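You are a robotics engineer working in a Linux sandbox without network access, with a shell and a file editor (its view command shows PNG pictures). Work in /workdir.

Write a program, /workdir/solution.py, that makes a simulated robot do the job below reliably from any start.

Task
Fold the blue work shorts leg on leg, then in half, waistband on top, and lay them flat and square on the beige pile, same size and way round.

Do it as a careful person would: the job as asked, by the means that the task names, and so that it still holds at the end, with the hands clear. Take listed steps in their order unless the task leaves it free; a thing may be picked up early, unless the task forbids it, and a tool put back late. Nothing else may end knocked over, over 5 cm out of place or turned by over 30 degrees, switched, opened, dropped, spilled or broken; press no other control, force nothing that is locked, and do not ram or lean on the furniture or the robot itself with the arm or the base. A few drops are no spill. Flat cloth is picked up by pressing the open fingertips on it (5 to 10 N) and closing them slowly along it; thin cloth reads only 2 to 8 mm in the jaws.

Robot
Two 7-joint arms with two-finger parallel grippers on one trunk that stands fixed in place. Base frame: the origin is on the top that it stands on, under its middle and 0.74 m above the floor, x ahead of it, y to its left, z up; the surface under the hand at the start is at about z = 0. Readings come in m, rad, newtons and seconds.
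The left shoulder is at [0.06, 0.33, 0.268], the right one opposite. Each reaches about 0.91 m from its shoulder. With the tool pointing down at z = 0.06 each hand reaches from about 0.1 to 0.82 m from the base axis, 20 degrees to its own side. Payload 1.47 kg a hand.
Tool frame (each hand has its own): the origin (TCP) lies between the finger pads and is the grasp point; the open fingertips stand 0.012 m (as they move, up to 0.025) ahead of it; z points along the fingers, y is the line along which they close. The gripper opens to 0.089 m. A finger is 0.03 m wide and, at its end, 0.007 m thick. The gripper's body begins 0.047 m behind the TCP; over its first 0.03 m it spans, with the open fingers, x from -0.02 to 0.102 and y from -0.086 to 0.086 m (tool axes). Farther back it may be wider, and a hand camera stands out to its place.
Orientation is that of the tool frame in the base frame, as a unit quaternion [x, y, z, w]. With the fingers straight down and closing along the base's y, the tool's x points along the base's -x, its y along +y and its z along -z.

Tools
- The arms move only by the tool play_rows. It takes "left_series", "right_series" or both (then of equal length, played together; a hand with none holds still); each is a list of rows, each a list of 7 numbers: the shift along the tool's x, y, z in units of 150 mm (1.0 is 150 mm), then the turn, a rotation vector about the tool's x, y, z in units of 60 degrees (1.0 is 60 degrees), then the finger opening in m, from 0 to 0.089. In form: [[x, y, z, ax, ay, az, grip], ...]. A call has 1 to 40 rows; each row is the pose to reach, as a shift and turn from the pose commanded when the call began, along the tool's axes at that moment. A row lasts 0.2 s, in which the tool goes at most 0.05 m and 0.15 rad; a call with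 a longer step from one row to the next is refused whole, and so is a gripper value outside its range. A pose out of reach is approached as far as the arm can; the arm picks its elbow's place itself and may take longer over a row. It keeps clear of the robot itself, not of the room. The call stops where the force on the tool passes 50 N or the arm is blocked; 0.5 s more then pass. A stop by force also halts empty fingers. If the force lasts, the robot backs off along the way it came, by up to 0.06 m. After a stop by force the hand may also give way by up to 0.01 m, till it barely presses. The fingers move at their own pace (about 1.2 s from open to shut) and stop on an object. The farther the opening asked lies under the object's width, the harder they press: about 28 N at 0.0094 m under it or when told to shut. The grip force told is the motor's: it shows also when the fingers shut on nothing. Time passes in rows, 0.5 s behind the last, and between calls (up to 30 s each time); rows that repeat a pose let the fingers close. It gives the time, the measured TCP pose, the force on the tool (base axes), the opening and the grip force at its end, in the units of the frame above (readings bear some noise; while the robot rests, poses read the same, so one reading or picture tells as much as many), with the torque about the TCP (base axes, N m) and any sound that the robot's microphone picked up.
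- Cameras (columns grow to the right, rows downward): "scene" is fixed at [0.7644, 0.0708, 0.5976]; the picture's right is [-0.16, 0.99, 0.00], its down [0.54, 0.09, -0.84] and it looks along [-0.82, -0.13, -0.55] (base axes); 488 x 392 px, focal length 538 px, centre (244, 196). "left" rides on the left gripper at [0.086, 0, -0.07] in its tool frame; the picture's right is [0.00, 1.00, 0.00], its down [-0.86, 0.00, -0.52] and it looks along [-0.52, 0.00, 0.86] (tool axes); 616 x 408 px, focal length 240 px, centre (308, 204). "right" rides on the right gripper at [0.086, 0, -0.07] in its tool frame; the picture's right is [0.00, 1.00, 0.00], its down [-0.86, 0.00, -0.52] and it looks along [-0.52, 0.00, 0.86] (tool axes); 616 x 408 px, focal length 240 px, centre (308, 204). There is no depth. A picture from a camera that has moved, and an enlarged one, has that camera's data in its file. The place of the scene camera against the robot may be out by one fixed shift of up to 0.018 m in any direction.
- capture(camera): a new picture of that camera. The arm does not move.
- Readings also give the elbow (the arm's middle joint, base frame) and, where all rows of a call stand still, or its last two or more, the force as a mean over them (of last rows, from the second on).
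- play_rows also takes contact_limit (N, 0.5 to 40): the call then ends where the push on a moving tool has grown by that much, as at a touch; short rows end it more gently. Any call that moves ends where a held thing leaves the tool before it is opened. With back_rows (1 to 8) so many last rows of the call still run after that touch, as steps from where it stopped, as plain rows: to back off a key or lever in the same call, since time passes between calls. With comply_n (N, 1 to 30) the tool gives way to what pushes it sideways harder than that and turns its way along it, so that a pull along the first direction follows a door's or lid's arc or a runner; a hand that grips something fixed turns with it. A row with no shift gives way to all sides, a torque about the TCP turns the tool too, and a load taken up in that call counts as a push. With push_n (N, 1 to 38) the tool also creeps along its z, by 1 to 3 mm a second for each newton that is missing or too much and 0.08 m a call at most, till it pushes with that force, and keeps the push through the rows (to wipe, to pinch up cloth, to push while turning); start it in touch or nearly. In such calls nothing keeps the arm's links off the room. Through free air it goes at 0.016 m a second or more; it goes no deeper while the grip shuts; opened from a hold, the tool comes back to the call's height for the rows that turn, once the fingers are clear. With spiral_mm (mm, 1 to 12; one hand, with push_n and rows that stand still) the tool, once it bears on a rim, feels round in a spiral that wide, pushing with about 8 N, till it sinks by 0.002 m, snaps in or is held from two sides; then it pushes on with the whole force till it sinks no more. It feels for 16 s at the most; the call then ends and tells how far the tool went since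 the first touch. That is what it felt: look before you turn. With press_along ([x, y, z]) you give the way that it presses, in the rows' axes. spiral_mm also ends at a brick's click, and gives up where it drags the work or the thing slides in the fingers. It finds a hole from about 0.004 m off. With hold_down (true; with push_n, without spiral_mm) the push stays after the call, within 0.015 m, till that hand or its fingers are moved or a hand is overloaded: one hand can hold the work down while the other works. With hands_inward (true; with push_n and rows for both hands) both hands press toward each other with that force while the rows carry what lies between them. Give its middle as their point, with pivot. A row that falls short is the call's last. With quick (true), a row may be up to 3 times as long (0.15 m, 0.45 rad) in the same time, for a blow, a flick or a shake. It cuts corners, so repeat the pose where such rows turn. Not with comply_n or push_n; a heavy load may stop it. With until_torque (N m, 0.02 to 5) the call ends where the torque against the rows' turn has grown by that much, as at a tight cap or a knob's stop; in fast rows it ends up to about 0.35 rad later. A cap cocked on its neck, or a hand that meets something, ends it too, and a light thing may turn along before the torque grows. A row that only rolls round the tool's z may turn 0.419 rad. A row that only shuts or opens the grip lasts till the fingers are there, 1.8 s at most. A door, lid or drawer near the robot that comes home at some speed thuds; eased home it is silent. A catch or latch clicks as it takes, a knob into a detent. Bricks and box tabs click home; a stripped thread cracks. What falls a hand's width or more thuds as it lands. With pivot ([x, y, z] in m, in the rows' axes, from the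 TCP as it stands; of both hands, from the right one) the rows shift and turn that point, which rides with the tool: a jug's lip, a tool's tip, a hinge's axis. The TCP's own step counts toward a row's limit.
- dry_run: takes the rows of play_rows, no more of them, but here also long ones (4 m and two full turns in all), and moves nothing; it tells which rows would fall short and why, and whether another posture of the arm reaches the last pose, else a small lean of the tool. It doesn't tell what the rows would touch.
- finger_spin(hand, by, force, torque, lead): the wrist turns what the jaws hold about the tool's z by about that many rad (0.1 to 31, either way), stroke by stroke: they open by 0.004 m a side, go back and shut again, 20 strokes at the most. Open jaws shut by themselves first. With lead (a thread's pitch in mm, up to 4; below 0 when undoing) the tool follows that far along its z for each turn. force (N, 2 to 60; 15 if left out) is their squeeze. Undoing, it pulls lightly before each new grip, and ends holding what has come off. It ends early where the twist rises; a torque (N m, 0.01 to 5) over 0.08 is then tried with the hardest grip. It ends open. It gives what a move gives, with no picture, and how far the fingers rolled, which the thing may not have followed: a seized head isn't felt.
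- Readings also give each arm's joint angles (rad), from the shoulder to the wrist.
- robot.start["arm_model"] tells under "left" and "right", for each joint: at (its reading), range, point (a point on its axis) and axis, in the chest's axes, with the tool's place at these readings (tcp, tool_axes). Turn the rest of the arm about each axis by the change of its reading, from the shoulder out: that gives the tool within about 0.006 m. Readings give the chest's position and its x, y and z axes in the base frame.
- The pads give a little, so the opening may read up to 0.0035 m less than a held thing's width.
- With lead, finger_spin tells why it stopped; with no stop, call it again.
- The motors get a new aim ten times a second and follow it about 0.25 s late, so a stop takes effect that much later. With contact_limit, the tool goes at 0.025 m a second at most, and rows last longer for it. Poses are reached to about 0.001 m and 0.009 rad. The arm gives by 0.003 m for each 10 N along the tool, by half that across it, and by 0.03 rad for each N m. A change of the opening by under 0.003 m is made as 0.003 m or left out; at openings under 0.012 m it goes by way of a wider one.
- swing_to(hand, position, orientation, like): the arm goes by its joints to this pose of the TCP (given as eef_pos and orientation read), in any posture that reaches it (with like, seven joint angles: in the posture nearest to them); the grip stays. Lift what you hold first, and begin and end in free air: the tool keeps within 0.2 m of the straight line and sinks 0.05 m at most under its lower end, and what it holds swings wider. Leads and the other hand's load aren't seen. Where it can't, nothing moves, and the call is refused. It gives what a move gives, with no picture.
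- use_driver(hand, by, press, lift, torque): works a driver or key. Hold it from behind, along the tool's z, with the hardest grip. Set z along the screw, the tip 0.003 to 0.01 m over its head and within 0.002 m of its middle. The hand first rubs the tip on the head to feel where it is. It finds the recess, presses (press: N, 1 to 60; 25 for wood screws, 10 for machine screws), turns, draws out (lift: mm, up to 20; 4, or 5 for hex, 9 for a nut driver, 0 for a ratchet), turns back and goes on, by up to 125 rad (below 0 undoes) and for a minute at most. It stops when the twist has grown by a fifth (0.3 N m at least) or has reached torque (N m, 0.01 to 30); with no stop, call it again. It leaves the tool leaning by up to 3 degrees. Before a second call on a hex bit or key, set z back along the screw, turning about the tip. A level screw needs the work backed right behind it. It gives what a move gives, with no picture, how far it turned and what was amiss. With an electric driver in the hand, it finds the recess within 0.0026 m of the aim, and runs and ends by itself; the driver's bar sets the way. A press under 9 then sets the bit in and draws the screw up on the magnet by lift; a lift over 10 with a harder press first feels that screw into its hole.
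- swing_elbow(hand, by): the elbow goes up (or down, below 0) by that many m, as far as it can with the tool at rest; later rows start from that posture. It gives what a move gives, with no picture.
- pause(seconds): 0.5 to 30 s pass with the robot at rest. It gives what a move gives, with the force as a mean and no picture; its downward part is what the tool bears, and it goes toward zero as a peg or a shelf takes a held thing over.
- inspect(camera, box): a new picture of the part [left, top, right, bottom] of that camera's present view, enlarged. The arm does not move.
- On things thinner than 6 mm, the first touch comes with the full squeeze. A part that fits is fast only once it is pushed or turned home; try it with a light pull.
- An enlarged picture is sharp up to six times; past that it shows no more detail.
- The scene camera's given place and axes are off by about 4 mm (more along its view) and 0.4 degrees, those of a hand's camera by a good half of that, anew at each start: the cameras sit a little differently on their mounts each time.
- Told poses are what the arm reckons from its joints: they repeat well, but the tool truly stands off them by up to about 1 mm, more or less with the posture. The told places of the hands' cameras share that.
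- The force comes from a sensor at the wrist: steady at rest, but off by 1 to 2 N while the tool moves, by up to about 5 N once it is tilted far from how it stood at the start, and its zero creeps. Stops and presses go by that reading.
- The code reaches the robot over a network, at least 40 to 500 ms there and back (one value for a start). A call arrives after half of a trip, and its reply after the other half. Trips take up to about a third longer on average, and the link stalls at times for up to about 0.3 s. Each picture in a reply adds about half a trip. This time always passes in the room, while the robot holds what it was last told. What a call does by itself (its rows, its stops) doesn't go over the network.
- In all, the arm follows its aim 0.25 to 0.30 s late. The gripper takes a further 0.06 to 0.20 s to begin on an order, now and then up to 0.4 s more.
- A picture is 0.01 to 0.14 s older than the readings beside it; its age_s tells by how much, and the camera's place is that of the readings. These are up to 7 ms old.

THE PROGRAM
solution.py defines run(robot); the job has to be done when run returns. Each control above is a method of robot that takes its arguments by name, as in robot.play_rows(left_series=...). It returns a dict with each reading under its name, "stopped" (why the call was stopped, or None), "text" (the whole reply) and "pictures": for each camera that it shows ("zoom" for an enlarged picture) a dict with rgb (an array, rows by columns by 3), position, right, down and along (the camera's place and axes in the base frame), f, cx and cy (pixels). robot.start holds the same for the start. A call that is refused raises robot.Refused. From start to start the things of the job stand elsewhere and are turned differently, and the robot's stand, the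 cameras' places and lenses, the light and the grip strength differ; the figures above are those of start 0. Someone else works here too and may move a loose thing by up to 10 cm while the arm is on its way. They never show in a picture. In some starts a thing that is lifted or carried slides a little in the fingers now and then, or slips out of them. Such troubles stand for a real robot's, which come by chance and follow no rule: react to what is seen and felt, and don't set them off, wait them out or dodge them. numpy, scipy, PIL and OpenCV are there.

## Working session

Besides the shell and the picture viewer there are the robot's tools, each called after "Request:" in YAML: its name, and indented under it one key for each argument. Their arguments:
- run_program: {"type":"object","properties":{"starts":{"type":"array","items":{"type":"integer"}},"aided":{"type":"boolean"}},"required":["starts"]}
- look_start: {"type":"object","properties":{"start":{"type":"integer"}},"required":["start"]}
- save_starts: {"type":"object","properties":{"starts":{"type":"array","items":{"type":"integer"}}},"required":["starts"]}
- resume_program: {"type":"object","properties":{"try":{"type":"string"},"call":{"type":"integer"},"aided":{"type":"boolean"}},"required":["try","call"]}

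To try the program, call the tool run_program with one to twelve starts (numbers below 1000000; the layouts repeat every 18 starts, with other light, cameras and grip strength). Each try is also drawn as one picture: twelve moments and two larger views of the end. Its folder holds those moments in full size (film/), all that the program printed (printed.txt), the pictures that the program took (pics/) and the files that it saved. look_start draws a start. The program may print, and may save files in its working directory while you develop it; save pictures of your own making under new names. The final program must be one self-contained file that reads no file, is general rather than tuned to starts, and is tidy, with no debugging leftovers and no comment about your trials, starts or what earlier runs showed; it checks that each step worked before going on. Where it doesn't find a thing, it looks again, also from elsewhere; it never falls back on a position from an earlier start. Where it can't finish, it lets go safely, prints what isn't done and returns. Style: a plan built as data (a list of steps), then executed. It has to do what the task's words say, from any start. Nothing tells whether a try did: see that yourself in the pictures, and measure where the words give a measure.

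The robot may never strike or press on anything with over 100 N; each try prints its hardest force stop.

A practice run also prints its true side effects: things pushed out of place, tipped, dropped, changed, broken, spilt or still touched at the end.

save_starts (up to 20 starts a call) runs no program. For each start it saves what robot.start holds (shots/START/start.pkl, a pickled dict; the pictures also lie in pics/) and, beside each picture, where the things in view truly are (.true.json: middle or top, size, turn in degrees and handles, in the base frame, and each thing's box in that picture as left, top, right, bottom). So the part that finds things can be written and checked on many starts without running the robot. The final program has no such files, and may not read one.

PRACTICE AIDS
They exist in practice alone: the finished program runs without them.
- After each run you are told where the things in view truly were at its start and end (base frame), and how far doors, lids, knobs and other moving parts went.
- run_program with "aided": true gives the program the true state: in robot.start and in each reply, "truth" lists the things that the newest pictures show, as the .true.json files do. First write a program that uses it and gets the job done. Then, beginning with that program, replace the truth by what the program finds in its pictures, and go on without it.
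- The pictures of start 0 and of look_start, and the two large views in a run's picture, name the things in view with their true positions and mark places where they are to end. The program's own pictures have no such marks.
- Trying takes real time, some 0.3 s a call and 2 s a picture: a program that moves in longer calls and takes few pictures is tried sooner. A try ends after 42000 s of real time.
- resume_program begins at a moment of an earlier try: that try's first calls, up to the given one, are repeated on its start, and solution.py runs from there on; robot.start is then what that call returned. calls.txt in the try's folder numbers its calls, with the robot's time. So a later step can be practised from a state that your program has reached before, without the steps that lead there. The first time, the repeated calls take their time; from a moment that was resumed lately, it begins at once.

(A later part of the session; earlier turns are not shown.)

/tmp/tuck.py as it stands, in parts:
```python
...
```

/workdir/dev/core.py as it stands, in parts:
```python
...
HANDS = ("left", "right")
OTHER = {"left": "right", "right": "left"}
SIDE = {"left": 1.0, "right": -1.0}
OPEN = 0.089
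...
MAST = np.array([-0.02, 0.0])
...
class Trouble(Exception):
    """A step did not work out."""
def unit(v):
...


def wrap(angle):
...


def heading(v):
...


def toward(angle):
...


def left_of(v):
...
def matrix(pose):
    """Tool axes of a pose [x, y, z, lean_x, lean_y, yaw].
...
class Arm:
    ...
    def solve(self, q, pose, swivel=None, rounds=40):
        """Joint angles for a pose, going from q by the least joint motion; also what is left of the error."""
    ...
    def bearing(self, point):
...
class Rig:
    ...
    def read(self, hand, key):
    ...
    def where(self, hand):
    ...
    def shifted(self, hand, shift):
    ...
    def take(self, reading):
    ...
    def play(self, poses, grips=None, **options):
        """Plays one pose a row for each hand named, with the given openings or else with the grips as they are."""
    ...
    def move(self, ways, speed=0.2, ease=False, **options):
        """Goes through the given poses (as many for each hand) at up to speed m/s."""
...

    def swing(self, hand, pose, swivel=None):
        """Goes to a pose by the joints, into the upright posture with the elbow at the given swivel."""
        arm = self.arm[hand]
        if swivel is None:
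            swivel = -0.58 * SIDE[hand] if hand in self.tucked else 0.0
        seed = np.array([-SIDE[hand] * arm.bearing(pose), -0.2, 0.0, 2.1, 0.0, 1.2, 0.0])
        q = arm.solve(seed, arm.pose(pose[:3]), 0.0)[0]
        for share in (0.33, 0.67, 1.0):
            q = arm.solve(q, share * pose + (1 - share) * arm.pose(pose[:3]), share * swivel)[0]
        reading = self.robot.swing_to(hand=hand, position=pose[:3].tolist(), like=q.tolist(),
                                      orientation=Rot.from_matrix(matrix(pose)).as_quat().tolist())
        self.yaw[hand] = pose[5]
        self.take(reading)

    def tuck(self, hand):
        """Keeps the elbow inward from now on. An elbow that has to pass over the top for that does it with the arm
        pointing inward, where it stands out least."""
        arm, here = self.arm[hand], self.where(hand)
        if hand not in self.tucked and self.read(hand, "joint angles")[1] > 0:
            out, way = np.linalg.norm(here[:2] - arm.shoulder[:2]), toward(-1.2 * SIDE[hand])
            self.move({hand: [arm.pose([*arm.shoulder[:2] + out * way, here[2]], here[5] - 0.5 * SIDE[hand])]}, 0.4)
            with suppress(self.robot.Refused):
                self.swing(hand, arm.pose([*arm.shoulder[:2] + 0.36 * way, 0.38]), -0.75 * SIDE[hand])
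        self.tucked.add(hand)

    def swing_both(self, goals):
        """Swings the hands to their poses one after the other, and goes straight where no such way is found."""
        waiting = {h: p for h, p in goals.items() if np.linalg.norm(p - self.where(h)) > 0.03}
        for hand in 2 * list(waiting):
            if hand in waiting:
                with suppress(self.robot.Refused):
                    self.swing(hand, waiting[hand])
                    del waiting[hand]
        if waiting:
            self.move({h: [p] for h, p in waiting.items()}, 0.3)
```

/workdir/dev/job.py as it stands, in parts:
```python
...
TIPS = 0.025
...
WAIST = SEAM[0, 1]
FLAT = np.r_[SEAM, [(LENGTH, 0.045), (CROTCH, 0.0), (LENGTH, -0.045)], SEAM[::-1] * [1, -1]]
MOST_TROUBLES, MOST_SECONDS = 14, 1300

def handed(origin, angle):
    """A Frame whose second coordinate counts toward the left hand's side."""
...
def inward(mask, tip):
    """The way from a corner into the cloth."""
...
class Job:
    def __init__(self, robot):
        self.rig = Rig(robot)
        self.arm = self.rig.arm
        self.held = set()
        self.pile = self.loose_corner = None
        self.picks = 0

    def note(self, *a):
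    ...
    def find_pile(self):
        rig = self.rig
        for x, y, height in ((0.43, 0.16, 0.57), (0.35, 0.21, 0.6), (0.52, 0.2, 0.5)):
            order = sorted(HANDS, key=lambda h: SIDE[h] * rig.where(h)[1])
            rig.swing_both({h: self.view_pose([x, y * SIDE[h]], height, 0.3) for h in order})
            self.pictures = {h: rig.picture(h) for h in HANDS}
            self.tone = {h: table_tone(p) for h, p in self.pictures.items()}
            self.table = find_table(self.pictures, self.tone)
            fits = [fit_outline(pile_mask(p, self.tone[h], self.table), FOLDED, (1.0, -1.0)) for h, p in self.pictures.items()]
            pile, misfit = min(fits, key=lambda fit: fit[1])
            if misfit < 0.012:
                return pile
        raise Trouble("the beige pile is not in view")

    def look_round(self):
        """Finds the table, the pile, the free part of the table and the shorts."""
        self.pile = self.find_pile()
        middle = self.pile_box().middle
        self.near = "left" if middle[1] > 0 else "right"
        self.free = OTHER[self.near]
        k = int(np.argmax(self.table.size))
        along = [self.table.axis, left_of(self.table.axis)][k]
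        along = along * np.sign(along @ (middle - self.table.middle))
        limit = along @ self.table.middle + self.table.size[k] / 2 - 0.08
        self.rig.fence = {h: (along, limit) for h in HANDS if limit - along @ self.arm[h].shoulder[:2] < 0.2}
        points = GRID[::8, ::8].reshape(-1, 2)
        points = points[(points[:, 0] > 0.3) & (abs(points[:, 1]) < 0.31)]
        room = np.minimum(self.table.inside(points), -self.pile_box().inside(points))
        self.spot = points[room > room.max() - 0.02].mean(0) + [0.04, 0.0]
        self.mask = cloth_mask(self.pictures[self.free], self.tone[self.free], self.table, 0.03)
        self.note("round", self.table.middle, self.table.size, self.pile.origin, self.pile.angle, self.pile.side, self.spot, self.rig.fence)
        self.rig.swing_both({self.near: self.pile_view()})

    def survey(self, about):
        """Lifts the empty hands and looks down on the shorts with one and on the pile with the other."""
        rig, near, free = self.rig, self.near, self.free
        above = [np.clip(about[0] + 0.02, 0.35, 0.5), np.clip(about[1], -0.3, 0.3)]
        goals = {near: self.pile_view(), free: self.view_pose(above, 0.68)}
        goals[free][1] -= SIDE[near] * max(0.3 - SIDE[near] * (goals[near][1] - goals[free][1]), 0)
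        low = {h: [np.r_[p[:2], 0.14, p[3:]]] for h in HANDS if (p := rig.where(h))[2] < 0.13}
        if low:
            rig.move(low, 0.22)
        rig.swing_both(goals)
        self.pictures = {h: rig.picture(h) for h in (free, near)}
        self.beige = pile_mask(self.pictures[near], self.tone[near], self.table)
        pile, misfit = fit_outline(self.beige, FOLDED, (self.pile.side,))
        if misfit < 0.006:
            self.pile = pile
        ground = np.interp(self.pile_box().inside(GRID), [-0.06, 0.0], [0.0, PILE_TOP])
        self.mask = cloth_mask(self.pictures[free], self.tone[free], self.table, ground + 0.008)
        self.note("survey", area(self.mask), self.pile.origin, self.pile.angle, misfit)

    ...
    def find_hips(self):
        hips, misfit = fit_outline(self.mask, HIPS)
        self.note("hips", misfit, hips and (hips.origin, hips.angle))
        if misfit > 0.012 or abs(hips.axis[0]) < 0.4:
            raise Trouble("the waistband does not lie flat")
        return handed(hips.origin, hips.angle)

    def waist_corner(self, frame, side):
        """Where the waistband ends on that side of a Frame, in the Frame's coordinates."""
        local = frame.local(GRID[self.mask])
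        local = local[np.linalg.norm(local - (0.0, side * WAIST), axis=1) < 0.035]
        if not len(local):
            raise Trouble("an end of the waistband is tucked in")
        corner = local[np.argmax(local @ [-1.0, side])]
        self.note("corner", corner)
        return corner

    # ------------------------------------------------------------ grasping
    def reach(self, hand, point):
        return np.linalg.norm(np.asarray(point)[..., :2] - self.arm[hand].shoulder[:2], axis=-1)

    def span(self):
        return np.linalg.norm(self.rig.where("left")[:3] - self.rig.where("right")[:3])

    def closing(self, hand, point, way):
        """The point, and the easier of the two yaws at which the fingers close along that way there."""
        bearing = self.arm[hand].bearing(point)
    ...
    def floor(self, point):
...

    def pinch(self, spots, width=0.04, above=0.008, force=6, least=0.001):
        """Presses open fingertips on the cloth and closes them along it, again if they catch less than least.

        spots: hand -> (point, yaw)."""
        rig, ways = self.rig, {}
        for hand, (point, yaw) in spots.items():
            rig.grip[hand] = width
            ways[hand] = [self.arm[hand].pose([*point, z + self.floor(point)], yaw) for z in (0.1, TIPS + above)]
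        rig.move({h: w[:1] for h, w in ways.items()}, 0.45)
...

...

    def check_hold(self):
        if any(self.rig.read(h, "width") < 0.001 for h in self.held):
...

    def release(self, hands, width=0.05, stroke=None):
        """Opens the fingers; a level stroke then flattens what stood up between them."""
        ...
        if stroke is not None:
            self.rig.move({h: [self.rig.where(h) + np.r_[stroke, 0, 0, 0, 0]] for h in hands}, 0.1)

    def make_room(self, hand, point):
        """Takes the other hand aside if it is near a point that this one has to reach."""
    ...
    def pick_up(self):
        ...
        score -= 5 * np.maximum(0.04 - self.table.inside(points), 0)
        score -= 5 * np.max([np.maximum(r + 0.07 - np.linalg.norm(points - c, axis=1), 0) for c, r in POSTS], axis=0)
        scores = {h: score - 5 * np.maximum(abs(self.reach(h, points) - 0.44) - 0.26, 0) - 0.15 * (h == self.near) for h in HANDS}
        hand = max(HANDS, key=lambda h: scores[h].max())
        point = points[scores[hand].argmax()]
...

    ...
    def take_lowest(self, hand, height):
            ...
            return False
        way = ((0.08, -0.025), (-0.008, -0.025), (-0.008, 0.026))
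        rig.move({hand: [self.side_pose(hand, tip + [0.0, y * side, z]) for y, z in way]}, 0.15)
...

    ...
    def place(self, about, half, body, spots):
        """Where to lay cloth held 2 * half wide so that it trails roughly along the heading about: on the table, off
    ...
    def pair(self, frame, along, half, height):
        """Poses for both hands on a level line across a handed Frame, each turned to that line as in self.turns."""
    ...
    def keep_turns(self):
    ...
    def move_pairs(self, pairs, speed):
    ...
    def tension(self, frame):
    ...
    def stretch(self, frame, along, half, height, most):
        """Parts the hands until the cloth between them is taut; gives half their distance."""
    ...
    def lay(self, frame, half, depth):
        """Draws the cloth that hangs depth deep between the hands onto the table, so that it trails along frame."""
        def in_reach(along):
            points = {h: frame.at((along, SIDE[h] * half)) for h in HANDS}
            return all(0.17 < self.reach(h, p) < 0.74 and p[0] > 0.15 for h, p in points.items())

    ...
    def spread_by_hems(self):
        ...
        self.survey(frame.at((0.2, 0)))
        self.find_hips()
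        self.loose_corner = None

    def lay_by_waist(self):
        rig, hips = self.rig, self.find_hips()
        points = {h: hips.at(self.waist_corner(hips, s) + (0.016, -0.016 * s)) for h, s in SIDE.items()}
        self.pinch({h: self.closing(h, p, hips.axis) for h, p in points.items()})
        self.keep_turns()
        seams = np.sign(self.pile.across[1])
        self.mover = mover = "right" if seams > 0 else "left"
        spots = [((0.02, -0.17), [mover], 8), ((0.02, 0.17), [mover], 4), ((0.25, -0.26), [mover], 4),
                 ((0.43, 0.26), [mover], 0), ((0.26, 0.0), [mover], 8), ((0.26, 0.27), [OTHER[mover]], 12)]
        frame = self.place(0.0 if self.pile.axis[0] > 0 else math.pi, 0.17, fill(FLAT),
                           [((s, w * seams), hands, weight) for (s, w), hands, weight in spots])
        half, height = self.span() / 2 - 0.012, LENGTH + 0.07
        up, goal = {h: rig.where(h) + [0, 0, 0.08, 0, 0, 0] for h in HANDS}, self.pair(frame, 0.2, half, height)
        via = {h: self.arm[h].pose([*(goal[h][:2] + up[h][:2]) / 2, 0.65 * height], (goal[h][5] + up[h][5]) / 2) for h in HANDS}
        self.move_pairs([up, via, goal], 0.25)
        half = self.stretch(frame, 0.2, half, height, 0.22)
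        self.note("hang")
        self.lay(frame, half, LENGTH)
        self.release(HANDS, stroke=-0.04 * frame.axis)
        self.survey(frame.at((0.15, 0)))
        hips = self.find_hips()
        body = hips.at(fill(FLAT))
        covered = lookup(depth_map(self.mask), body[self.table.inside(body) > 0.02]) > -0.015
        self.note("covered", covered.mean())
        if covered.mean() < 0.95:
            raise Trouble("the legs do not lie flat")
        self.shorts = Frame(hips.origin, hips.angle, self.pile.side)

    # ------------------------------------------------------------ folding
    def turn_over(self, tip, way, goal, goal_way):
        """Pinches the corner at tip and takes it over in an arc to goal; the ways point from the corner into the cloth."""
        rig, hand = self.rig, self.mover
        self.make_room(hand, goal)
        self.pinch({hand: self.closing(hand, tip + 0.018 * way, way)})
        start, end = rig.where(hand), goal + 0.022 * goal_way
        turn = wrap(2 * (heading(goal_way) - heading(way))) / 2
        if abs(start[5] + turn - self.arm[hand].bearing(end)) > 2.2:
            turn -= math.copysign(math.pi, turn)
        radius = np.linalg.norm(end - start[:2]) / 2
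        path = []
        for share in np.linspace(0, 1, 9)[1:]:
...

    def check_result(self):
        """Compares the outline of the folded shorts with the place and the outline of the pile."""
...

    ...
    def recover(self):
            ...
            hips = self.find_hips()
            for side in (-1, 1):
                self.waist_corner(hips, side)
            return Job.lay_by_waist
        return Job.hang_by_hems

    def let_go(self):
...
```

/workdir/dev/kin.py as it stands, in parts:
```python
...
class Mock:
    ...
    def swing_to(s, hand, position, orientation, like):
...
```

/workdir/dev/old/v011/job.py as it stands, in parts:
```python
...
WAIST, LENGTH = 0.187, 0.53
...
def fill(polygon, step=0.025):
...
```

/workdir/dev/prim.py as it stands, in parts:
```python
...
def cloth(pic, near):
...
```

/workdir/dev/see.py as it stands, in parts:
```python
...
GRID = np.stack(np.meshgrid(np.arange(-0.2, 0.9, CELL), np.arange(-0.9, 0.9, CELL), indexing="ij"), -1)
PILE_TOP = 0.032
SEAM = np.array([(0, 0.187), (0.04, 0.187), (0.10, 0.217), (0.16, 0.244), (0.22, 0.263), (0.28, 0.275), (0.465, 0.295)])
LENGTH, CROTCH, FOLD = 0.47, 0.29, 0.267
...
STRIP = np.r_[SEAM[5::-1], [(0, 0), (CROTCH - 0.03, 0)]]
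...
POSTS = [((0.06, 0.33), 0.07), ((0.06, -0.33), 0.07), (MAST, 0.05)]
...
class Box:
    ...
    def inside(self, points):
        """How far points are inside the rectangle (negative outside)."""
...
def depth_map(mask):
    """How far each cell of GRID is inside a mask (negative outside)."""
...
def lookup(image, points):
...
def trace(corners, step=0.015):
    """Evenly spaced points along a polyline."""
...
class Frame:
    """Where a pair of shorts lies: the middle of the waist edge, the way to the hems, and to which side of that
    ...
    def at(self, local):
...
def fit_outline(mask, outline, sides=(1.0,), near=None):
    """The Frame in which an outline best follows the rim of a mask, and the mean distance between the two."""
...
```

```bash
cd /workdir; python3 - <<'E'
p='dev/core.py'; s=open(p).read()
a=s.index('    def swing(self'); b=s.index('    def swing_both')
s=s[:a]+'''    def swing(self, hand, pose, like=None):
        """Goes to a pose by the joints, into the posture given or else with the elbow up or tucked."""
        arm = self.arm[hand]
        if like is None:
            upright, swivel = arm.pose(pose[:3]), -0.58 * SIDE[hand] * (hand in self.tucked)
            like = arm.solve(np.array([-SIDE[hand] * arm.bearing(pose), -0.2, 0.0, 2.1, 0.0, 1.2, 0.0]), upright, 0.0)[0]
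            for share in (0.33, 0.67, 1.0):
                like = arm.solve(like, upright + share * (pose - upright), share * swivel)[0]
        reading = self.robot.swing_to(hand=hand, position=pose[:3].tolist(), like=like.tolist(),
                                      orientation=Rot.from_matrix(matrix(pose)).as_quat().tolist())
        self.yaw[hand] = pose[5]
        self.take(reading)

    def tuck(self, hand):
        """Keeps the elbow inward from now on. An elbow that has to pass over the top for that does it with the arm
        pointing inward, where it stands out least."""
        arm, here = self.arm[hand], self.where(hand)
        if hand not in self.tucked and self.read(hand, "joint angles")[1] > 0:
            pose = arm.pose([*arm.shoulder[:2] + 0.52 * toward(-1.1 * SIDE[hand]), 0.3], here[5] - 0.5 * SIDE[hand])
            self.move({hand: [pose]}, 0.4)
            q = self.read(hand, "joint angles")
            self.swing(hand, pose, arm.solve(np.r_[-1.3, -0.45, 2.0, q[3:]], pose, -0.45 * SIDE[hand])[0])
        self.tucked.add(hand)

'''+s[b:]
open(p,'w').write(s)
E
python3 /tmp/tuck.py 7 | tail -26; python3 /tmp/tuck.py 3 4 5 6 8 9 11 12 13 15 17 | grep " 1 "
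```

```text
[-0.16 -0.63  0.45  1.89  0.19  1.54  0.27] [-0.07  0.29  0.53] [0.23 0.18 0.69] [0.37 0.16 0.48] 0.603 0.372 0.25 0.48
7 0 (np.float64(0.403),)
[ 0.61  0.13  0.23  1.57 -0.03  1.45 -2.46] [0.12 0.27 0.55] [0.36 0.01 0.59] [ 0.41 -0.05  0.34] 0.605 0.345 0.29 0.35
[ 0.69  0.12  0.3   1.64 -0.04  1.39 -2.48] [0.12 0.27 0.55] [ 0.31 -0.03  0.57] [ 0.35 -0.09  0.32] 0.606 0.334 0.26 0.29
[ 0.76  0.15  0.37  1.67 -0.05  1.34 -2.5 ] [0.11 0.25 0.55] [ 0.26 -0.06  0.55] [ 0.3  -0.13  0.3 ] 0.605 0.315 0.23 0.24
[ 0.59  0.09  0.51  1.66 -0.01  1.34 -2.53] [0.11 0.27 0.56] [ 0.27 -0.04  0.57] [ 0.3  -0.13  0.33] 0.609 0.331 0.23 0.24
[ 0.42  0.04  0.66  1.66  0.03  1.35 -2.56] [0.1  0.28 0.56] [ 0.26 -0.03  0.59] [ 0.3  -0.12  0.36] 0.611 0.343 0.23 0.25
[ 0.25 -0.01  0.81  1.66  0.08  1.36 -2.6 ] [0.08 0.29 0.56] [ 0.25 -0.02  0.61] [ 0.29 -0.12  0.38] 0.612 0.351 0.23 0.25
[ 0.08 -0.07  0.95  1.66  0.12  1.36 -2.63] [0.07 0.29 0.56] [ 0.24 -0.01  0.62] [ 0.29 -0.12  0.39] 0.617 0.354 0.22 0.25
[-0.09 -0.12  1.1   1.66  0.16  1.37 -2.66] [0.05 0.28 0.56] [ 0.23 -0.01  0.63] [ 0.29 -0.12  0.4 ] 0.621 0.351 0.21 0.25
[-0.26 -0.18  1.24  1.66  0.21  1.38 -2.69] [0.04 0.27 0.56] [ 0.22 -0.02  0.63] [ 0.28 -0.12  0.4 ] 0.623 0.343 0.2 0.24
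[-0.44 -0.23  1.39  1.66  0.25  1.38 -2.72] [0.03 0.26 0.56] [ 0.22 -0.03  0.62] [ 0.28 -0.12  0.38] 0.624 0.329 0.18 0.24
[-0.61 -0.28  1.53  1.65  0.3   1.39 -2.75] [0.02 0.24 0.55] [ 0.22 -0.04  0.6 ] [ 0.28 -0.13  0.36] 0.622 0.312 0.17 0.23
[-0.78 -0.34  1.68  1.65  0.34  1.39 -2.78] [0.02 0.22 0.54] [ 0.23 -0.06  0.58] [ 0.29 -0.13  0.34] 0.619 0.292 0.17 0.23
[-0.95 -0.39  1.82  1.65  0.38  1.4  -2.81] [0.03 0.2  0.53] [ 0.24 -0.08  0.55] [ 0.3  -0.13  0.3 ] 0.613 0.271 0.16 0.24
[-0.87 -0.42  1.69  1.67  0.36  1.41 -2.51] [0.02 0.2  0.53] [ 0.25 -0.06  0.56] [ 0.32 -0.11  0.31] 0.616 0.275 0.16 0.25
[-0.79 -0.44  1.55  1.7   0.34  1.43 -2.2 ] [0.01 0.21 0.53] [ 0.25 -0.05  0.57] [ 0.33 -0.08  0.32] 0.618 0.281 0.17 0.27
[-0.71 -0.46  1.41  1.72  0.32  1.44 -1.89] [0.   0.21 0.53] [ 0.26 -0.03  0.58] [ 0.35 -0.06  0.34] 0.619 0.287 0.17 0.29
[-0.63 -0.49  1.27  1.75  0.31  1.46 -1.58] [-0.01  0.22  0.53] [ 0.26 -0.    0.6 ] [ 0.36 -0.03  0.36] 0.62 0.296 0.17 0.32
[-0.55 -0.51  1.14  1.77  0.29  1.47 -1.27] [-0.02  0.22  0.53] [0.25 0.02 0.61] [ 0.37 -0.    0.38] 0.62 0.305 0.18 0.34
[-0.48 -0.54  1.    1.79  0.27  1.48 -0.96] [-0.03  0.23  0.53] [0.25 0.05 0.63] [0.37 0.03 0.41] 0.619 0.316 0.19 0.37
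[-0.4  -0.56  0.86  1.82  0.25  1.5  -0.66] [-0.04  0.24  0.53] [0.24 0.08 0.65] [0.37 0.06 0.43] 0.617 0.328 0.2 0.39
[-0.32 -0.58  0.72  1.84  0.23  1.51 -0.35] [-0.05  0.26  0.53] [0.24 0.11 0.67] [0.37 0.09 0.45] 0.614 0.342 0.22 0.42
[-0.24 -0.61  0.59  1.86  0.21  1.52 -0.04] [-0.06  0.27  0.53] [0.23 0.14 0.68] [0.37 0.13 0.46] 0.609 0.356 0.23 0.45
[-0.16 -0.63  0.45  1.89  0.19  1.54  0.27] [-0.07  0.29  0.53] [0.23 0.18 0.69] [0.37 0.16 0.48] 0.603 0.372 0.25 0.48
7 1 (np.float64(0.372),)
3 1 (np.float64(0.371),)
4 1 (np.float64(0.371),)
5 1 (np.float64(0.371),)
6 1 (np.float64(0.371),)
8 1 (np.float64(0.371),)
9 1 (np.float64(0.371),)
11 1 (np.float64(0.372),)
12 1 (np.float64(0.372),)
13 1 (np.float64(0.371),)
15 1 (np.float64(0.372),)
17 1 (np.float64(0.371),)
```

```bash
cd /workdir; python3 - <<'E'
p='dev/core.py'; s=open(p).read()
s=s.replace("-0.58 * SIDE[hand] * (hand in self.tucked)","-0.7 * SIDE[hand] * (hand in self.tucked)")
s=s.replace('''            self.swing(hand, pose, arm.solve(np.r_[-1.3, -0.45, 2.0, q[3:]], pose, -0.45 * SIDE[hand])[0])
''','''            with suppress(self.robot.Refused):
                self.swing(hand, pose, arm.solve(np.r_[-1.3, -0.45, 2.0, q[3:]], pose, -0.45 * SIDE[hand])[0])
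''')
open(p,'w').write(s)
p='dev/job.py'; s=open(p).read()
def rep(a,b):
    global s
    assert s.count(a)==1,(s.count(a),a)
    s=s.replace(a,b)
def between(a,b,new):
    global s
    i=s.index(a); j=s.index(b,i); s=s[:i]+new+s[j:]
rep("        self.picks = 0\n","        self.picks = self.lays = 0\n")
rep('''        rig = self.rig
        for x, y, height in''','''        rig = self.rig
        for hand in HANDS:
            rig.tuck(hand)
        for x, y, height in''')
rep('''        self.rig.fence = {h: (along, limit) for h in HANDS if limit - along @ self.arm[h].shoulder[:2] < 0.2}
''','''        for arm in self.arm.values():
            arm.overhang = along, limit
        self.rig.tucked = {h for h in HANDS if limit - along @ self.arm[h].shoulder[:2] < 0.2}
''')
rep("self.spot, self.rig.fence)","self.spot, along, limit, self.rig.tucked)")
rep("low = {h: [np.r_[p[:2], 0.14, p[3:]]] for h in HANDS if (p := rig.where(h))[2] < 0.13}","low = {h: [rig.shifted(h, [0.0, 0.0, 0.14 - z])] for h in HANDS if (z := rig.where(h)[2]) < 0.13}")
rep("if misfit > 0.012 or abs(hips.axis[0]) < 0.4:","if misfit > 0.018 or abs(hips.axis[0]) < 0.4:")
rep("axis=1) < 0.035]","axis=1) < 0.055]")
rep('''    # ------------------------------------------------------------ grasping
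''','''    def edges(self, frame, along):
        """Between which second coordinates of a Frame the cloth lies at that distance from the waist."""
        local = frame.local(GRID[self.mask])
        across = local[abs(local[:, 0] - along) < 0.012, 1]
        if len(across) < 100:
            raise Trouble("the legs are not where they were laid")
        return np.percentile(across, [0.5, 99.5])

    # ------------------------------------------------------------ grasping
''')
between("    def pinch(self","    def check_hold",'''    def pinch(self, spots, width=0.05, above=0.007, force=7):
        """Presses open fingertips on the cloth and closes them along it, again if they catch nothing.

        spots: hand -> (point, yaw)."""
        rig, ways = self.rig, {}
        for hand, (point, yaw) in spots.items():
            rig.grip[hand] = width
            ways[hand] = [self.arm[hand].pose([*point, z + self.floor(point)], yaw) for z in (0.1, TIPS + above)]
        rig.move({h: w[:1] for h, w in ways.items()}, 0.45)
        for attempt in range(3):
            rig.move({h: w[1:] for h, w in ways.items()}, 0.15)
            widths = [width] * 3 + list(np.linspace(width, 0.014, round(width / 0.012))) + [0.0]
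            rig.play({h: [rig.where(h)] * len(widths) for h in ways}, {h: widths for h in ways}, push_n=force + attempt)
            self.note("pinch", {h: (rig.read(h, "eef_pos"), rig.read(h, "wrist_force"), 1000 * rig.read(h, "width")) for h in spots})
            self.held |= set(ways)
            ways = {h: w for h, w in ways.items() if not 0.001 < rig.read(h, "width") < 0.03}
            if not ways:
                return
            width = min(width + 0.01, OPEN)
            self.release(ways, width)
        self.release(spots)
        raise Trouble("the pinch did not catch the cloth")

''')
rep("self.rig.move({h: [self.rig.where(h) + np.r_[stroke, 0, 0, 0, 0]] for h in hands}, 0.1)","self.rig.move({h: [self.rig.shifted(h, [*stroke, 0.0])] for h in hands}, 0.1)")
rep('''for c, r in POSTS], axis=0)
        scores =''','''for c, r in POSTS], axis=0)
        score -= 5 * np.maximum(0.165 - np.linalg.norm(points - MAST, axis=1), 0)
        scores =''')
rep("(-0.008, 0.026))","(-0.008, 0.021))")
rep("return all(0.17 < self.reach(h, p) < 0.74 and p[0] > 0.15 for h, p in points.items())","return all(0.12 < self.reach(h, p) < 0.74 and p[0] > 0.135 for h, p in points.items())")
rep('''        self.find_hips()
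        self.loose_corner = None
''','''        self.find_hips()
        self.loose_corner, self.lays = None, 0
''')
between("    def lay_by_waist","    def check_result",'''    def lay_by_waist(self):
        """Lifts the shorts by the side seams at the waistband and lays them down the same way round as the pile."""
        rig, hips = self.rig, self.find_hips()
        self.lays += 1
        points = {h: hips.at(self.waist_corner(hips, s) + (0.02, -W_INSET * s)) for h, s in SIDE.items()}
        self.pinch({h: self.closing(h, p, hips.axis) for h, p in points.items()}, 0.055)
        self.keep_turns()
        seams = np.sign(self.pile.across[1])
        self.mover = mover = "right" if seams > 0 else "left"
        spots = [((0.0, -0.17), [mover], 8), ((0.0, 0.17), [mover], 6), ((0.2, -0.26), [mover], 4),
                 ((0.4, 0.26), [mover], 0), ((0.24, 0.0), [mover], 8), ((0.24, 0.25), [OTHER[mover]], 12)]
        frame = self.place(0.0 if self.pile.axis[0] > 0 else math.pi, 0.18, fill(FLAT) - (0.025, 0.0),
                           [((s, w * seams), hands, weight) for (s, w), hands, weight in spots])
        half, height = self.span() / 2 - 0.012, LENGTH + 0.07
        up, goal = {h: rig.shifted(h, [0.0, 0.0, 0.08]) for h in HANDS}, self.pair(frame, 0.2, half, height)
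        via = {h: self.arm[h].pose([*(goal[h][:2] + up[h][:2]) / 2, 0.65 * height], (goal[h][5] + up[h][5]) / 2) for h in HANDS}
        self.move_pairs([up, via, goal], 0.25)
        half = self.stretch(frame, 0.2, half, height, 0.22)
        self.note("hang")
        self.lay(frame, half, LENGTH)
        self.release(HANDS, stroke=-0.04 * frame.axis)
        self.survey(frame.at((0.15, 0)))
        hips = self.find_hips()
        body = hips.at(fill(FLAT))
        covered = lookup(depth_map(self.mask), body[self.table.inside(body) > 0.02]) > -0.015
        self.note("covered", covered.mean(), self.edges(hips, 0.25))
        if covered.mean() < 0.95:
            raise Trouble("the legs do not lie flat")
        self.shorts = Frame(hips.origin, hips.angle, self.pile.side)

    # ------------------------------------------------------------ folding
    def turn_over(self, point, way, end, end_way):
        """Pinches a corner at point and takes it over in an arc to end; the ways lead from the corner into the cloth."""
        rig, hand = self.rig, self.mover
        self.make_room(hand, end)
        self.pinch({hand: self.closing(hand, point, way)})
        start = rig.where(hand)
        turn = wrap(2 * (heading(end_way) - heading(way))) / 2
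        if abs(start[5] + turn - self.arm[hand].bearing(end)) > 2.2:
            turn -= math.copysign(math.pi, turn)
        radius = np.linalg.norm(end - start[:2]) / 2
        slack = -0.1 * self.shorts.local(end)[0] * self.shorts.axis
        path = []
        for share in np.linspace(0, 1, 9)[1:]:
            rise = math.sin(math.pi * share)
            over = start[:2] + (end - start[:2]) * (1 - math.cos(math.pi * share)) / 2 + rise * slack
            height = TIPS + 0.018 + 0.8 * radius * rise + share * self.floor(end)
            path.append(self.arm[hand].pose([*over, height], start[5] + share * turn))
        rig.move({hand: path}, 0.15, ease=True)
        self.check_hold()
        self.release([hand], stroke=-0.035 * end_way)
        self.survey(self.shorts.at((0.15, 0)))

    def fold_legs(self):
        """Turns one half over like a page: first its end of the waistband, then its hem."""
        shorts, way = self.shorts, self.shorts.across
        start, end = (self.waist_corner(shorts, side) for side in (-1, 1))
        point = shorts.at(start + (0.016, 0.018))
        if self.reach(self.mover, point) < 0.25:
            # So near its shoulder the hand leans, and only fingers that close round the shoulder both touch the table.
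            round_shoulder = left_of(toward(self.arm[self.mover].bearing(point)))
            way = round_shoulder * np.sign(round_shoulder @ way)
        mirrored = way - 2 * (way @ shorts.across) * shorts.across
        self.turn_over(point, way, shorts.at((end[0] + 0.016, min(end[1], WAIST) - 0.018)) + 0.02 * mirrored, mirrored)

        seam = shorts.at(trace(SEAM))
        along = min(shorts.local(seam[self.table.inside(seam) > 0.03])[:, 0].max(), 0.38)
        hem = SEAM[-1] + (0.0, (self.edges(shorts, along)[1] - np.interp(along, *SEAM.T)) * LENGTH / along)
        lower_edge = shorts.at((FOLD, self.edges(shorts, FOLD - 0.01)[1]))
        points = GRID[self.mask]
        tip = points[np.argmin(shorts.local(points) @ [0.15, 1.0])]
        way, end_way = inward(self.mask, tip), -unit(shorts.axis + shorts.across)
        self.note("hem", shorts.local(tip), hem, shorts.local(lower_edge))
        self.turn_over(tip + 0.02 * way, way, shorts.at(hem) + 0.04 * end_way, end_way)

        strip, misfit = fit_outline(self.mask, STRIP, (shorts.side,), shorts)
        self.note("strip", misfit, strip and (shorts.local(strip.origin), strip.angle - shorts.angle))
        if misfit > 0.008:
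            raise Trouble("the legs do not lie on each other")
        self.shorts, self.lower_edge = strip, lower_edge

    def fold_onto_pile(self):
        """Lifts the shorts at the line of the fold, so that both halves hang together, and lays them on the pile."""
        shorts, pile, line = self.shorts, self.pile, FOLD - 0.008
        crease, seam = self.edges(shorts, line)
        both_legs = min(seam, shorts.local(self.lower_edge)[1], 2 * crease + 0.545 - seam)
        self.note("edges", crease, seam, shorts.local(self.lower_edge), both_legs)
        grips = np.array([crease + 0.02, both_legs - 0.032])
        here = handed(shorts.at((line, grips.mean())), shorts.angle)
        there = handed(pile.at((0.0, grips.mean())), pile.angle)
        half = np.ptp(grips) / 2

        def twist(hand):
            return max(abs(wrap(heading(SIDE[hand] * f.across) - self.arm[hand].bearing(f.at((along, SIDE[hand] * half)))))
                       for f, along in ((here, 0.0), (there, 0.0), (there, line)))

        # The cameras would meet between the hands, so the hand that can do it more easily turns its camera outward.
        spots = {h: self.closing(h, here.at((0.0, s * half)), here.axis) for h, s in SIDE.items()}
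        turned = min(HANDS, key=twist)
        spots[turned] = spots[turned][0], heading(SIDE[turned] * here.across)
        self.pinch(spots, 0.075, 0.011, 9)
        self.keep_turns()
        top = PILE_TOP + TIPS
        self.move_pairs([self.pair(here, 0.0, half, top + line + 0.04)], 0.15)
        self.note("hang", self.tension(here))
        self.move_pairs([self.pair(there, -0.025, half, top + line + 0.03)], 0.15)
        self.note("there", self.tension(there))
        way = ((0.02, line - 0.03), (FOLD - 0.055, 0.06), (FOLD - 0.015, 0.018))
        self.move_pairs([self.pair(there, along, half, top + height) for along, height in way], 0.12)
        self.release(HANDS)

''')
rep('''            for side in (-1, 1):
                self.waist_corner(hips, side)
            return Job.lay_by_waist
''','''            for side in (-1, 1):
                self.waist_corner(hips, side)
            if self.lays < 3:
                return Job.lay_by_waist
''')
rep("MOST_TROUBLES,","W_INSET = 0.007\nMOST_TROUBLES,")
open(p,'w').write(s)
E
grep -n fence dev/*.py | cut -c1-120; N=2 python3 dev/mockrun.py 0 2 7 3 2>&1 | cut -c1-200
```

```text
dev/t2.py:32:    sw=float(sys.argv[1]); a.fence={L:(np.array([0,1.]),float(sys.argv[2]))}
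LAYOUT 0
0 s: find the pile and the shorts
    round [ 0.29 -0.17] [0.7 1.1] [ 0.45 -0.26] 3.1218636001920865 1.0 [0.36 0.06] [ 0. -1.] 0.6450000000000001 set()
9 s: unfold the shorts in the air
60 s: spread them with the waistband flat
    place 0.5767955318438289 [0.24 0.1 ] 0.0
82 s: lay them flat by the waistband
    place 0.48752946241819345 [0.57 0.1 ] 3.316125578789226
109 s: fold leg on leg
149 s: fold them in half and lay them on the pile
168 s: check that they lie square on the pile
Done: the shorts lie folded on the pile.
round      t  6.0 | l y 0.43 pole0.24 e0.000 v0.00 sw-0.70 -0.3 -0.7  0.5  1.9  0.3  1.6  0.2 | r y 0.43 pole0.24 e0.000 v0.00 sw-0.00 -0.2 -1.0 -0.0  2.4  0.0  1.5 -0.2
hang       t 59.2 | l y 0.47 pole0.25 e0.000 v0.35 sw-0.13  0.5 -0.3  0.1  1.1  0.1  1.1 -0.1 | r y 0.42 pole0.23 e0.000 v0.27 sw-0.13 -0.1  0.2  0.8  2.3  1.9  0.9  0.6
wide       t 78.6 | l y 0.43 pole0.30 e0.000 v0.24 sw-0.00  0.7 -0.1  0.0  1.1 -0.2  1.9  0.6 | r y 0.37 pole0.26 e0.000 v0.24 sw-0.00 -0.2 -1.0 -0.0  2.4  0.0  1.5 -0.2
waist      t106.0 | l y 0.42 pole0.26 e0.000 v0.38 sw-0.00  0.8 -0.1  0.0  1.1 -0.2  1.9  0.7 | r y 0.37 pole0.24 e0.000 v0.25 sw-0.00 -0.2 -1.0 -0.0  2.4  0.0  1.5 -0.2
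legs       t146.2 | l y 0.43 pole0.16 e0.000 v0.49 sw-0.00  0.8 -0.0  0.0  1.1 -0.2  1.9  0.7 | r y 0.50 pole0.29 e0.000 v0.26 sw-0.00 -0.2 -1.0 -0.0  2.4  0.0  1.5 -0.2
pile       t172.2 | l y 0.40 pole0.15 e0.000 v0.46 sw-0.00  1.0 -0.2  0.0  1.2 -0.2  2.0  0.9 | r y 0.48 pole0.15 e0.000 v0.32 sw-0.00 -0.2 -1.0 -0.0  2.4  0.0  1.5 -0.2
[]
LAYOUT 2
0 s: find the pile and the shorts
    round [0.27 0.12] [0.7 1.1] [0.29 0.26] -0.47166926653059704 1.0 [ 0.35 -0.01] [0.71 0.71] 0.7387005768508882 set()
9 s: unfold the shorts in the air
60 s: spread them with the waistband flat
    place -0.3137818247846101 [0.15 0.18] 0.0
82 s: lay them flat by the waistband
    place 0.22815695441271855 [0.25 0.01] -0.5235987755982988
109 s: fold leg on leg
149 s: fold them in half and lay them on the pile
169 s: check that they lie square on the pile
Done: the shorts lie folded on the pile.
round      t  6.0 | l y 0.34 pole0.24 e0.000 v0.00 sw-0.00  0.1 -0.4  0.0  2.1 -0.0  1.3  0.1 | r y 0.43 pole0.24 e0.000 v0.00 sw 0.70 -0.3 -0.7  0.5  1.9  0.3  1.6  0.2
hang       t 59.2 | l y 0.44 pole0.25 e0.000 v0.26 sw-0.03 -0.1 -0.1  0.3  2.6  1.7  1.3  0.7 | r y 0.41 pole0.25 e0.000 v0.32 sw 0.20  0.5 -0.3  0.2  1.1  0.2  1.0 -0.1
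wide       t 78.6 | l y 0.50 pole0.17 e0.000 v0.24 sw-0.00  0.1 -0.4  0.0  2.1 -0.0  1.3  0.1 | r y 0.42 pole0.16 e0.000 v0.23 sw-0.00  1.1  0.0  0.1  1.0 -0.3  2.0  1.0
waist      t105.6 | l y 0.35 pole0.30 e0.000 v0.25 sw-0.00  0.1 -0.4  0.0  2.1 -0.0  1.3  0.1 | r y 0.44 pole0.18 e0.000 v0.45 sw 0.00  0.9 -0.1  0.0  1.1 -0.2  1.9  0.8
legs       t146.4 | l y 0.43 pole0.32 e0.000 v0.07 sw-0.00  0.1 -0.4  0.0  2.1 -0.0  1.3  0.1 | r y 0.46 pole0.20 e0.000 v0.50 sw 0.00  1.0 -0.1  0.0  1.1 -0.3  2.0  0.9
pile       t173.0 | l y 0.47 pole0.31 e0.000 v0.26 sw-0.00  0.1 -0.4  0.0  2.1 -0.0  1.3  0.1 | r y 0.41 pole0.18 e0.000 v0.41 sw 0.00  1.1 -0.0  0.0  1.0 -0.3  2.0  1.0
[]
LAYOUT 7
0 s: find the pile and the shorts
    round [ 0.2  -0.13] [0.7 1.1] [ 0.23 -0.02] 0.2624016258028963 1.0 [ 0.34 -0.28] [-0.  1.] 0.34 {'left'}
13 s: unfold the shorts in the air
74 s: spread them with the waistband flat
    place 0.7000000000000002 [ 0.15 -0.32] 0.0
95 s: lay them flat by the waistband
    place 0.49509274653247104 [ 0.21 -0.29] 0.0
129 s: fold leg on leg
171 s: fold them in half and lay them on the pile
197 s: check that they lie square on the pile
Done: the shorts lie folded on the pile.
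round      t 10.4 | l y 0.33 pole0.16 e0.000 v0.12 sw-0.70 -0.0 -0.8  0.5  2.2  0.3  1.5  0.4 | r y 0.36 pole0.23 e0.000 v0.00 sw 0.70 -0.3 -0.7  0.5  1.9  0.3  1.6  0.2
hang       t 73.2 | l y 0.26 pole0.14 e0.000 v0.55 sw-0.55 -1.6 -0.7  2.2  1.9  2.2  1.2  1.0 | r y 0.59 pole0.25 e0.000 v0.31 sw 0.20 -0.0 -0.4  0.1  1.1  0.2  1.2 -0.1
wide       t 92.2 | l y 0.26 pole0.10 e0.000 v0.23 sw-0.70 -0.0 -0.8  0.5  2.2  0.3  1.5  0.4 | r y 0.64 pole0.24 e0.000 v0.22 sw 0.00  0.2 -0.6  0.0  1.5 -0.1  1.9  0.2
waist      t125.6 | l y 0.28 pole0.08 e0.000 v0.43 sw-0.70 -0.0 -0.8  0.5  2.2  0.3  1.5  0.4 | r y 0.47 pole0.23 e0.000 v0.29 sw 0.00  0.3 -0.6  0.0  1.5 -0.1  1.9  0.2
legs       t168.0 | l y 0.28 pole0.23 e0.000 v0.18 sw-0.70 -0.0 -0.8  0.5  2.2  0.3  1.5  0.4 | r y 0.42 pole0.23 e0.000 v0.37 sw 0.00  0.3 -0.6  0.0  1.5 -0.1  2.0  0.2
pile       t201.2 | l y 0.27 pole0.17 e0.000 v0.52 sw-0.70 -0.0 -0.8  0.5  2.2  0.3  1.5  0.4 | r y 0.37 pole0.16 e0.000 v0.34 sw 0.00  0.3 -0.6  0.0  1.5 -0.1  1.9  0.3
[('hang', -0.04), ('hang', -0.046), ('hang', 0.051), ('hang', -0.013), ('waist', -0.04), ('waist', -0.014), ('waist', 0.005), ('legs', -0.018), ('pile', -0.04), ('pile', -0.021), ('pile', -0.025)]
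LAYOUT 3
0 s: find the pile and the shorts
    round [ 0.25 -0.09] [0.7 1.1] [0.23 0.03] 0.14011886656291495 1.0 [ 0.34 -0.28] [-0.  1.] 0.385 {'left'}
13 s: unfold the shorts in the air
76 s: spread them with the waistband flat
    place 0.7000000000000002 [ 0.15 -0.27] 0.0
99 s: lay them flat by the waistband
    place 0.5747050443836528 [ 0.21 -0.29] 0.0
131 s: fold leg on leg
171 s: fold them in half and lay them on the pile
193 s: check that they lie square on the pile
Done: the shorts lie folded on the pile.
round      t 10.4 | l y 0.33 pole0.16 e0.000 v0.13 sw-0.70 -0.2 -0.8  0.5  2.2  0.3  1.5  0.2 | r y 0.36 pole0.09 e0.000 v0.00 sw 0.70 -0.3 -0.7  0.5  1.9  0.3  1.6  0.2
hang       t 75.2 | l y 0.27 pole0.12 e0.000 v0.60 sw-0.54 -1.6 -0.7  2.2  1.9  2.2  1.2  1.0 | r y 0.59 pole0.25 e0.000 v0.35 sw-0.06  0.2 -0.4 -0.0  1.1 -0.0  1.2  0.0
wide       t 96.4 | l y 0.24 pole0.12 e0.000 v0.22 sw-0.70 -0.2 -0.8  0.5  2.2  0.3  1.5  0.2 | r y 0.59 pole0.23 e0.000 v0.21 sw 0.00  0.3 -0.6  0.0  1.5 -0.1  1.9  0.3
waist      t127.8 | l y 0.26 pole0.08 e0.000 v0.43 sw-0.70 -0.2 -0.8  0.5  2.2  0.3  1.5  0.2 | r y 0.46 pole0.24 e0.000 v0.29 sw 0.00  0.2 -0.6  0.0  1.5 -0.1  1.9  0.2
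legs       t168.2 | l y 0.30 pole0.24 e0.000 v0.16 sw-0.70 -0.2 -0.8  0.5  2.2  0.3  1.5  0.2 | r y 0.42 pole0.23 e0.000 v0.37 sw 0.00  0.3 -0.6  0.0  1.5 -0.1  2.0  0.2
pile       t197.6 | l y 0.30 pole0.13 e0.000 v0.36 sw-0.70 -0.2 -0.8  0.5  2.2  0.3  1.5  0.2 | r y 0.43 pole0.19 e0.000 v0.40 sw 0.00  0.3 -0.6  0.0  1.5 -0.1  1.9  0.3
[('hang', -0.038), ('hang', -0.033), ('hang', -0.024), ('hang', 0.011), ('hang', 0.059), ('wide', -0.021), ('waist', -0.038), ('waist', -0.021), ('pile', -0.031)]
```

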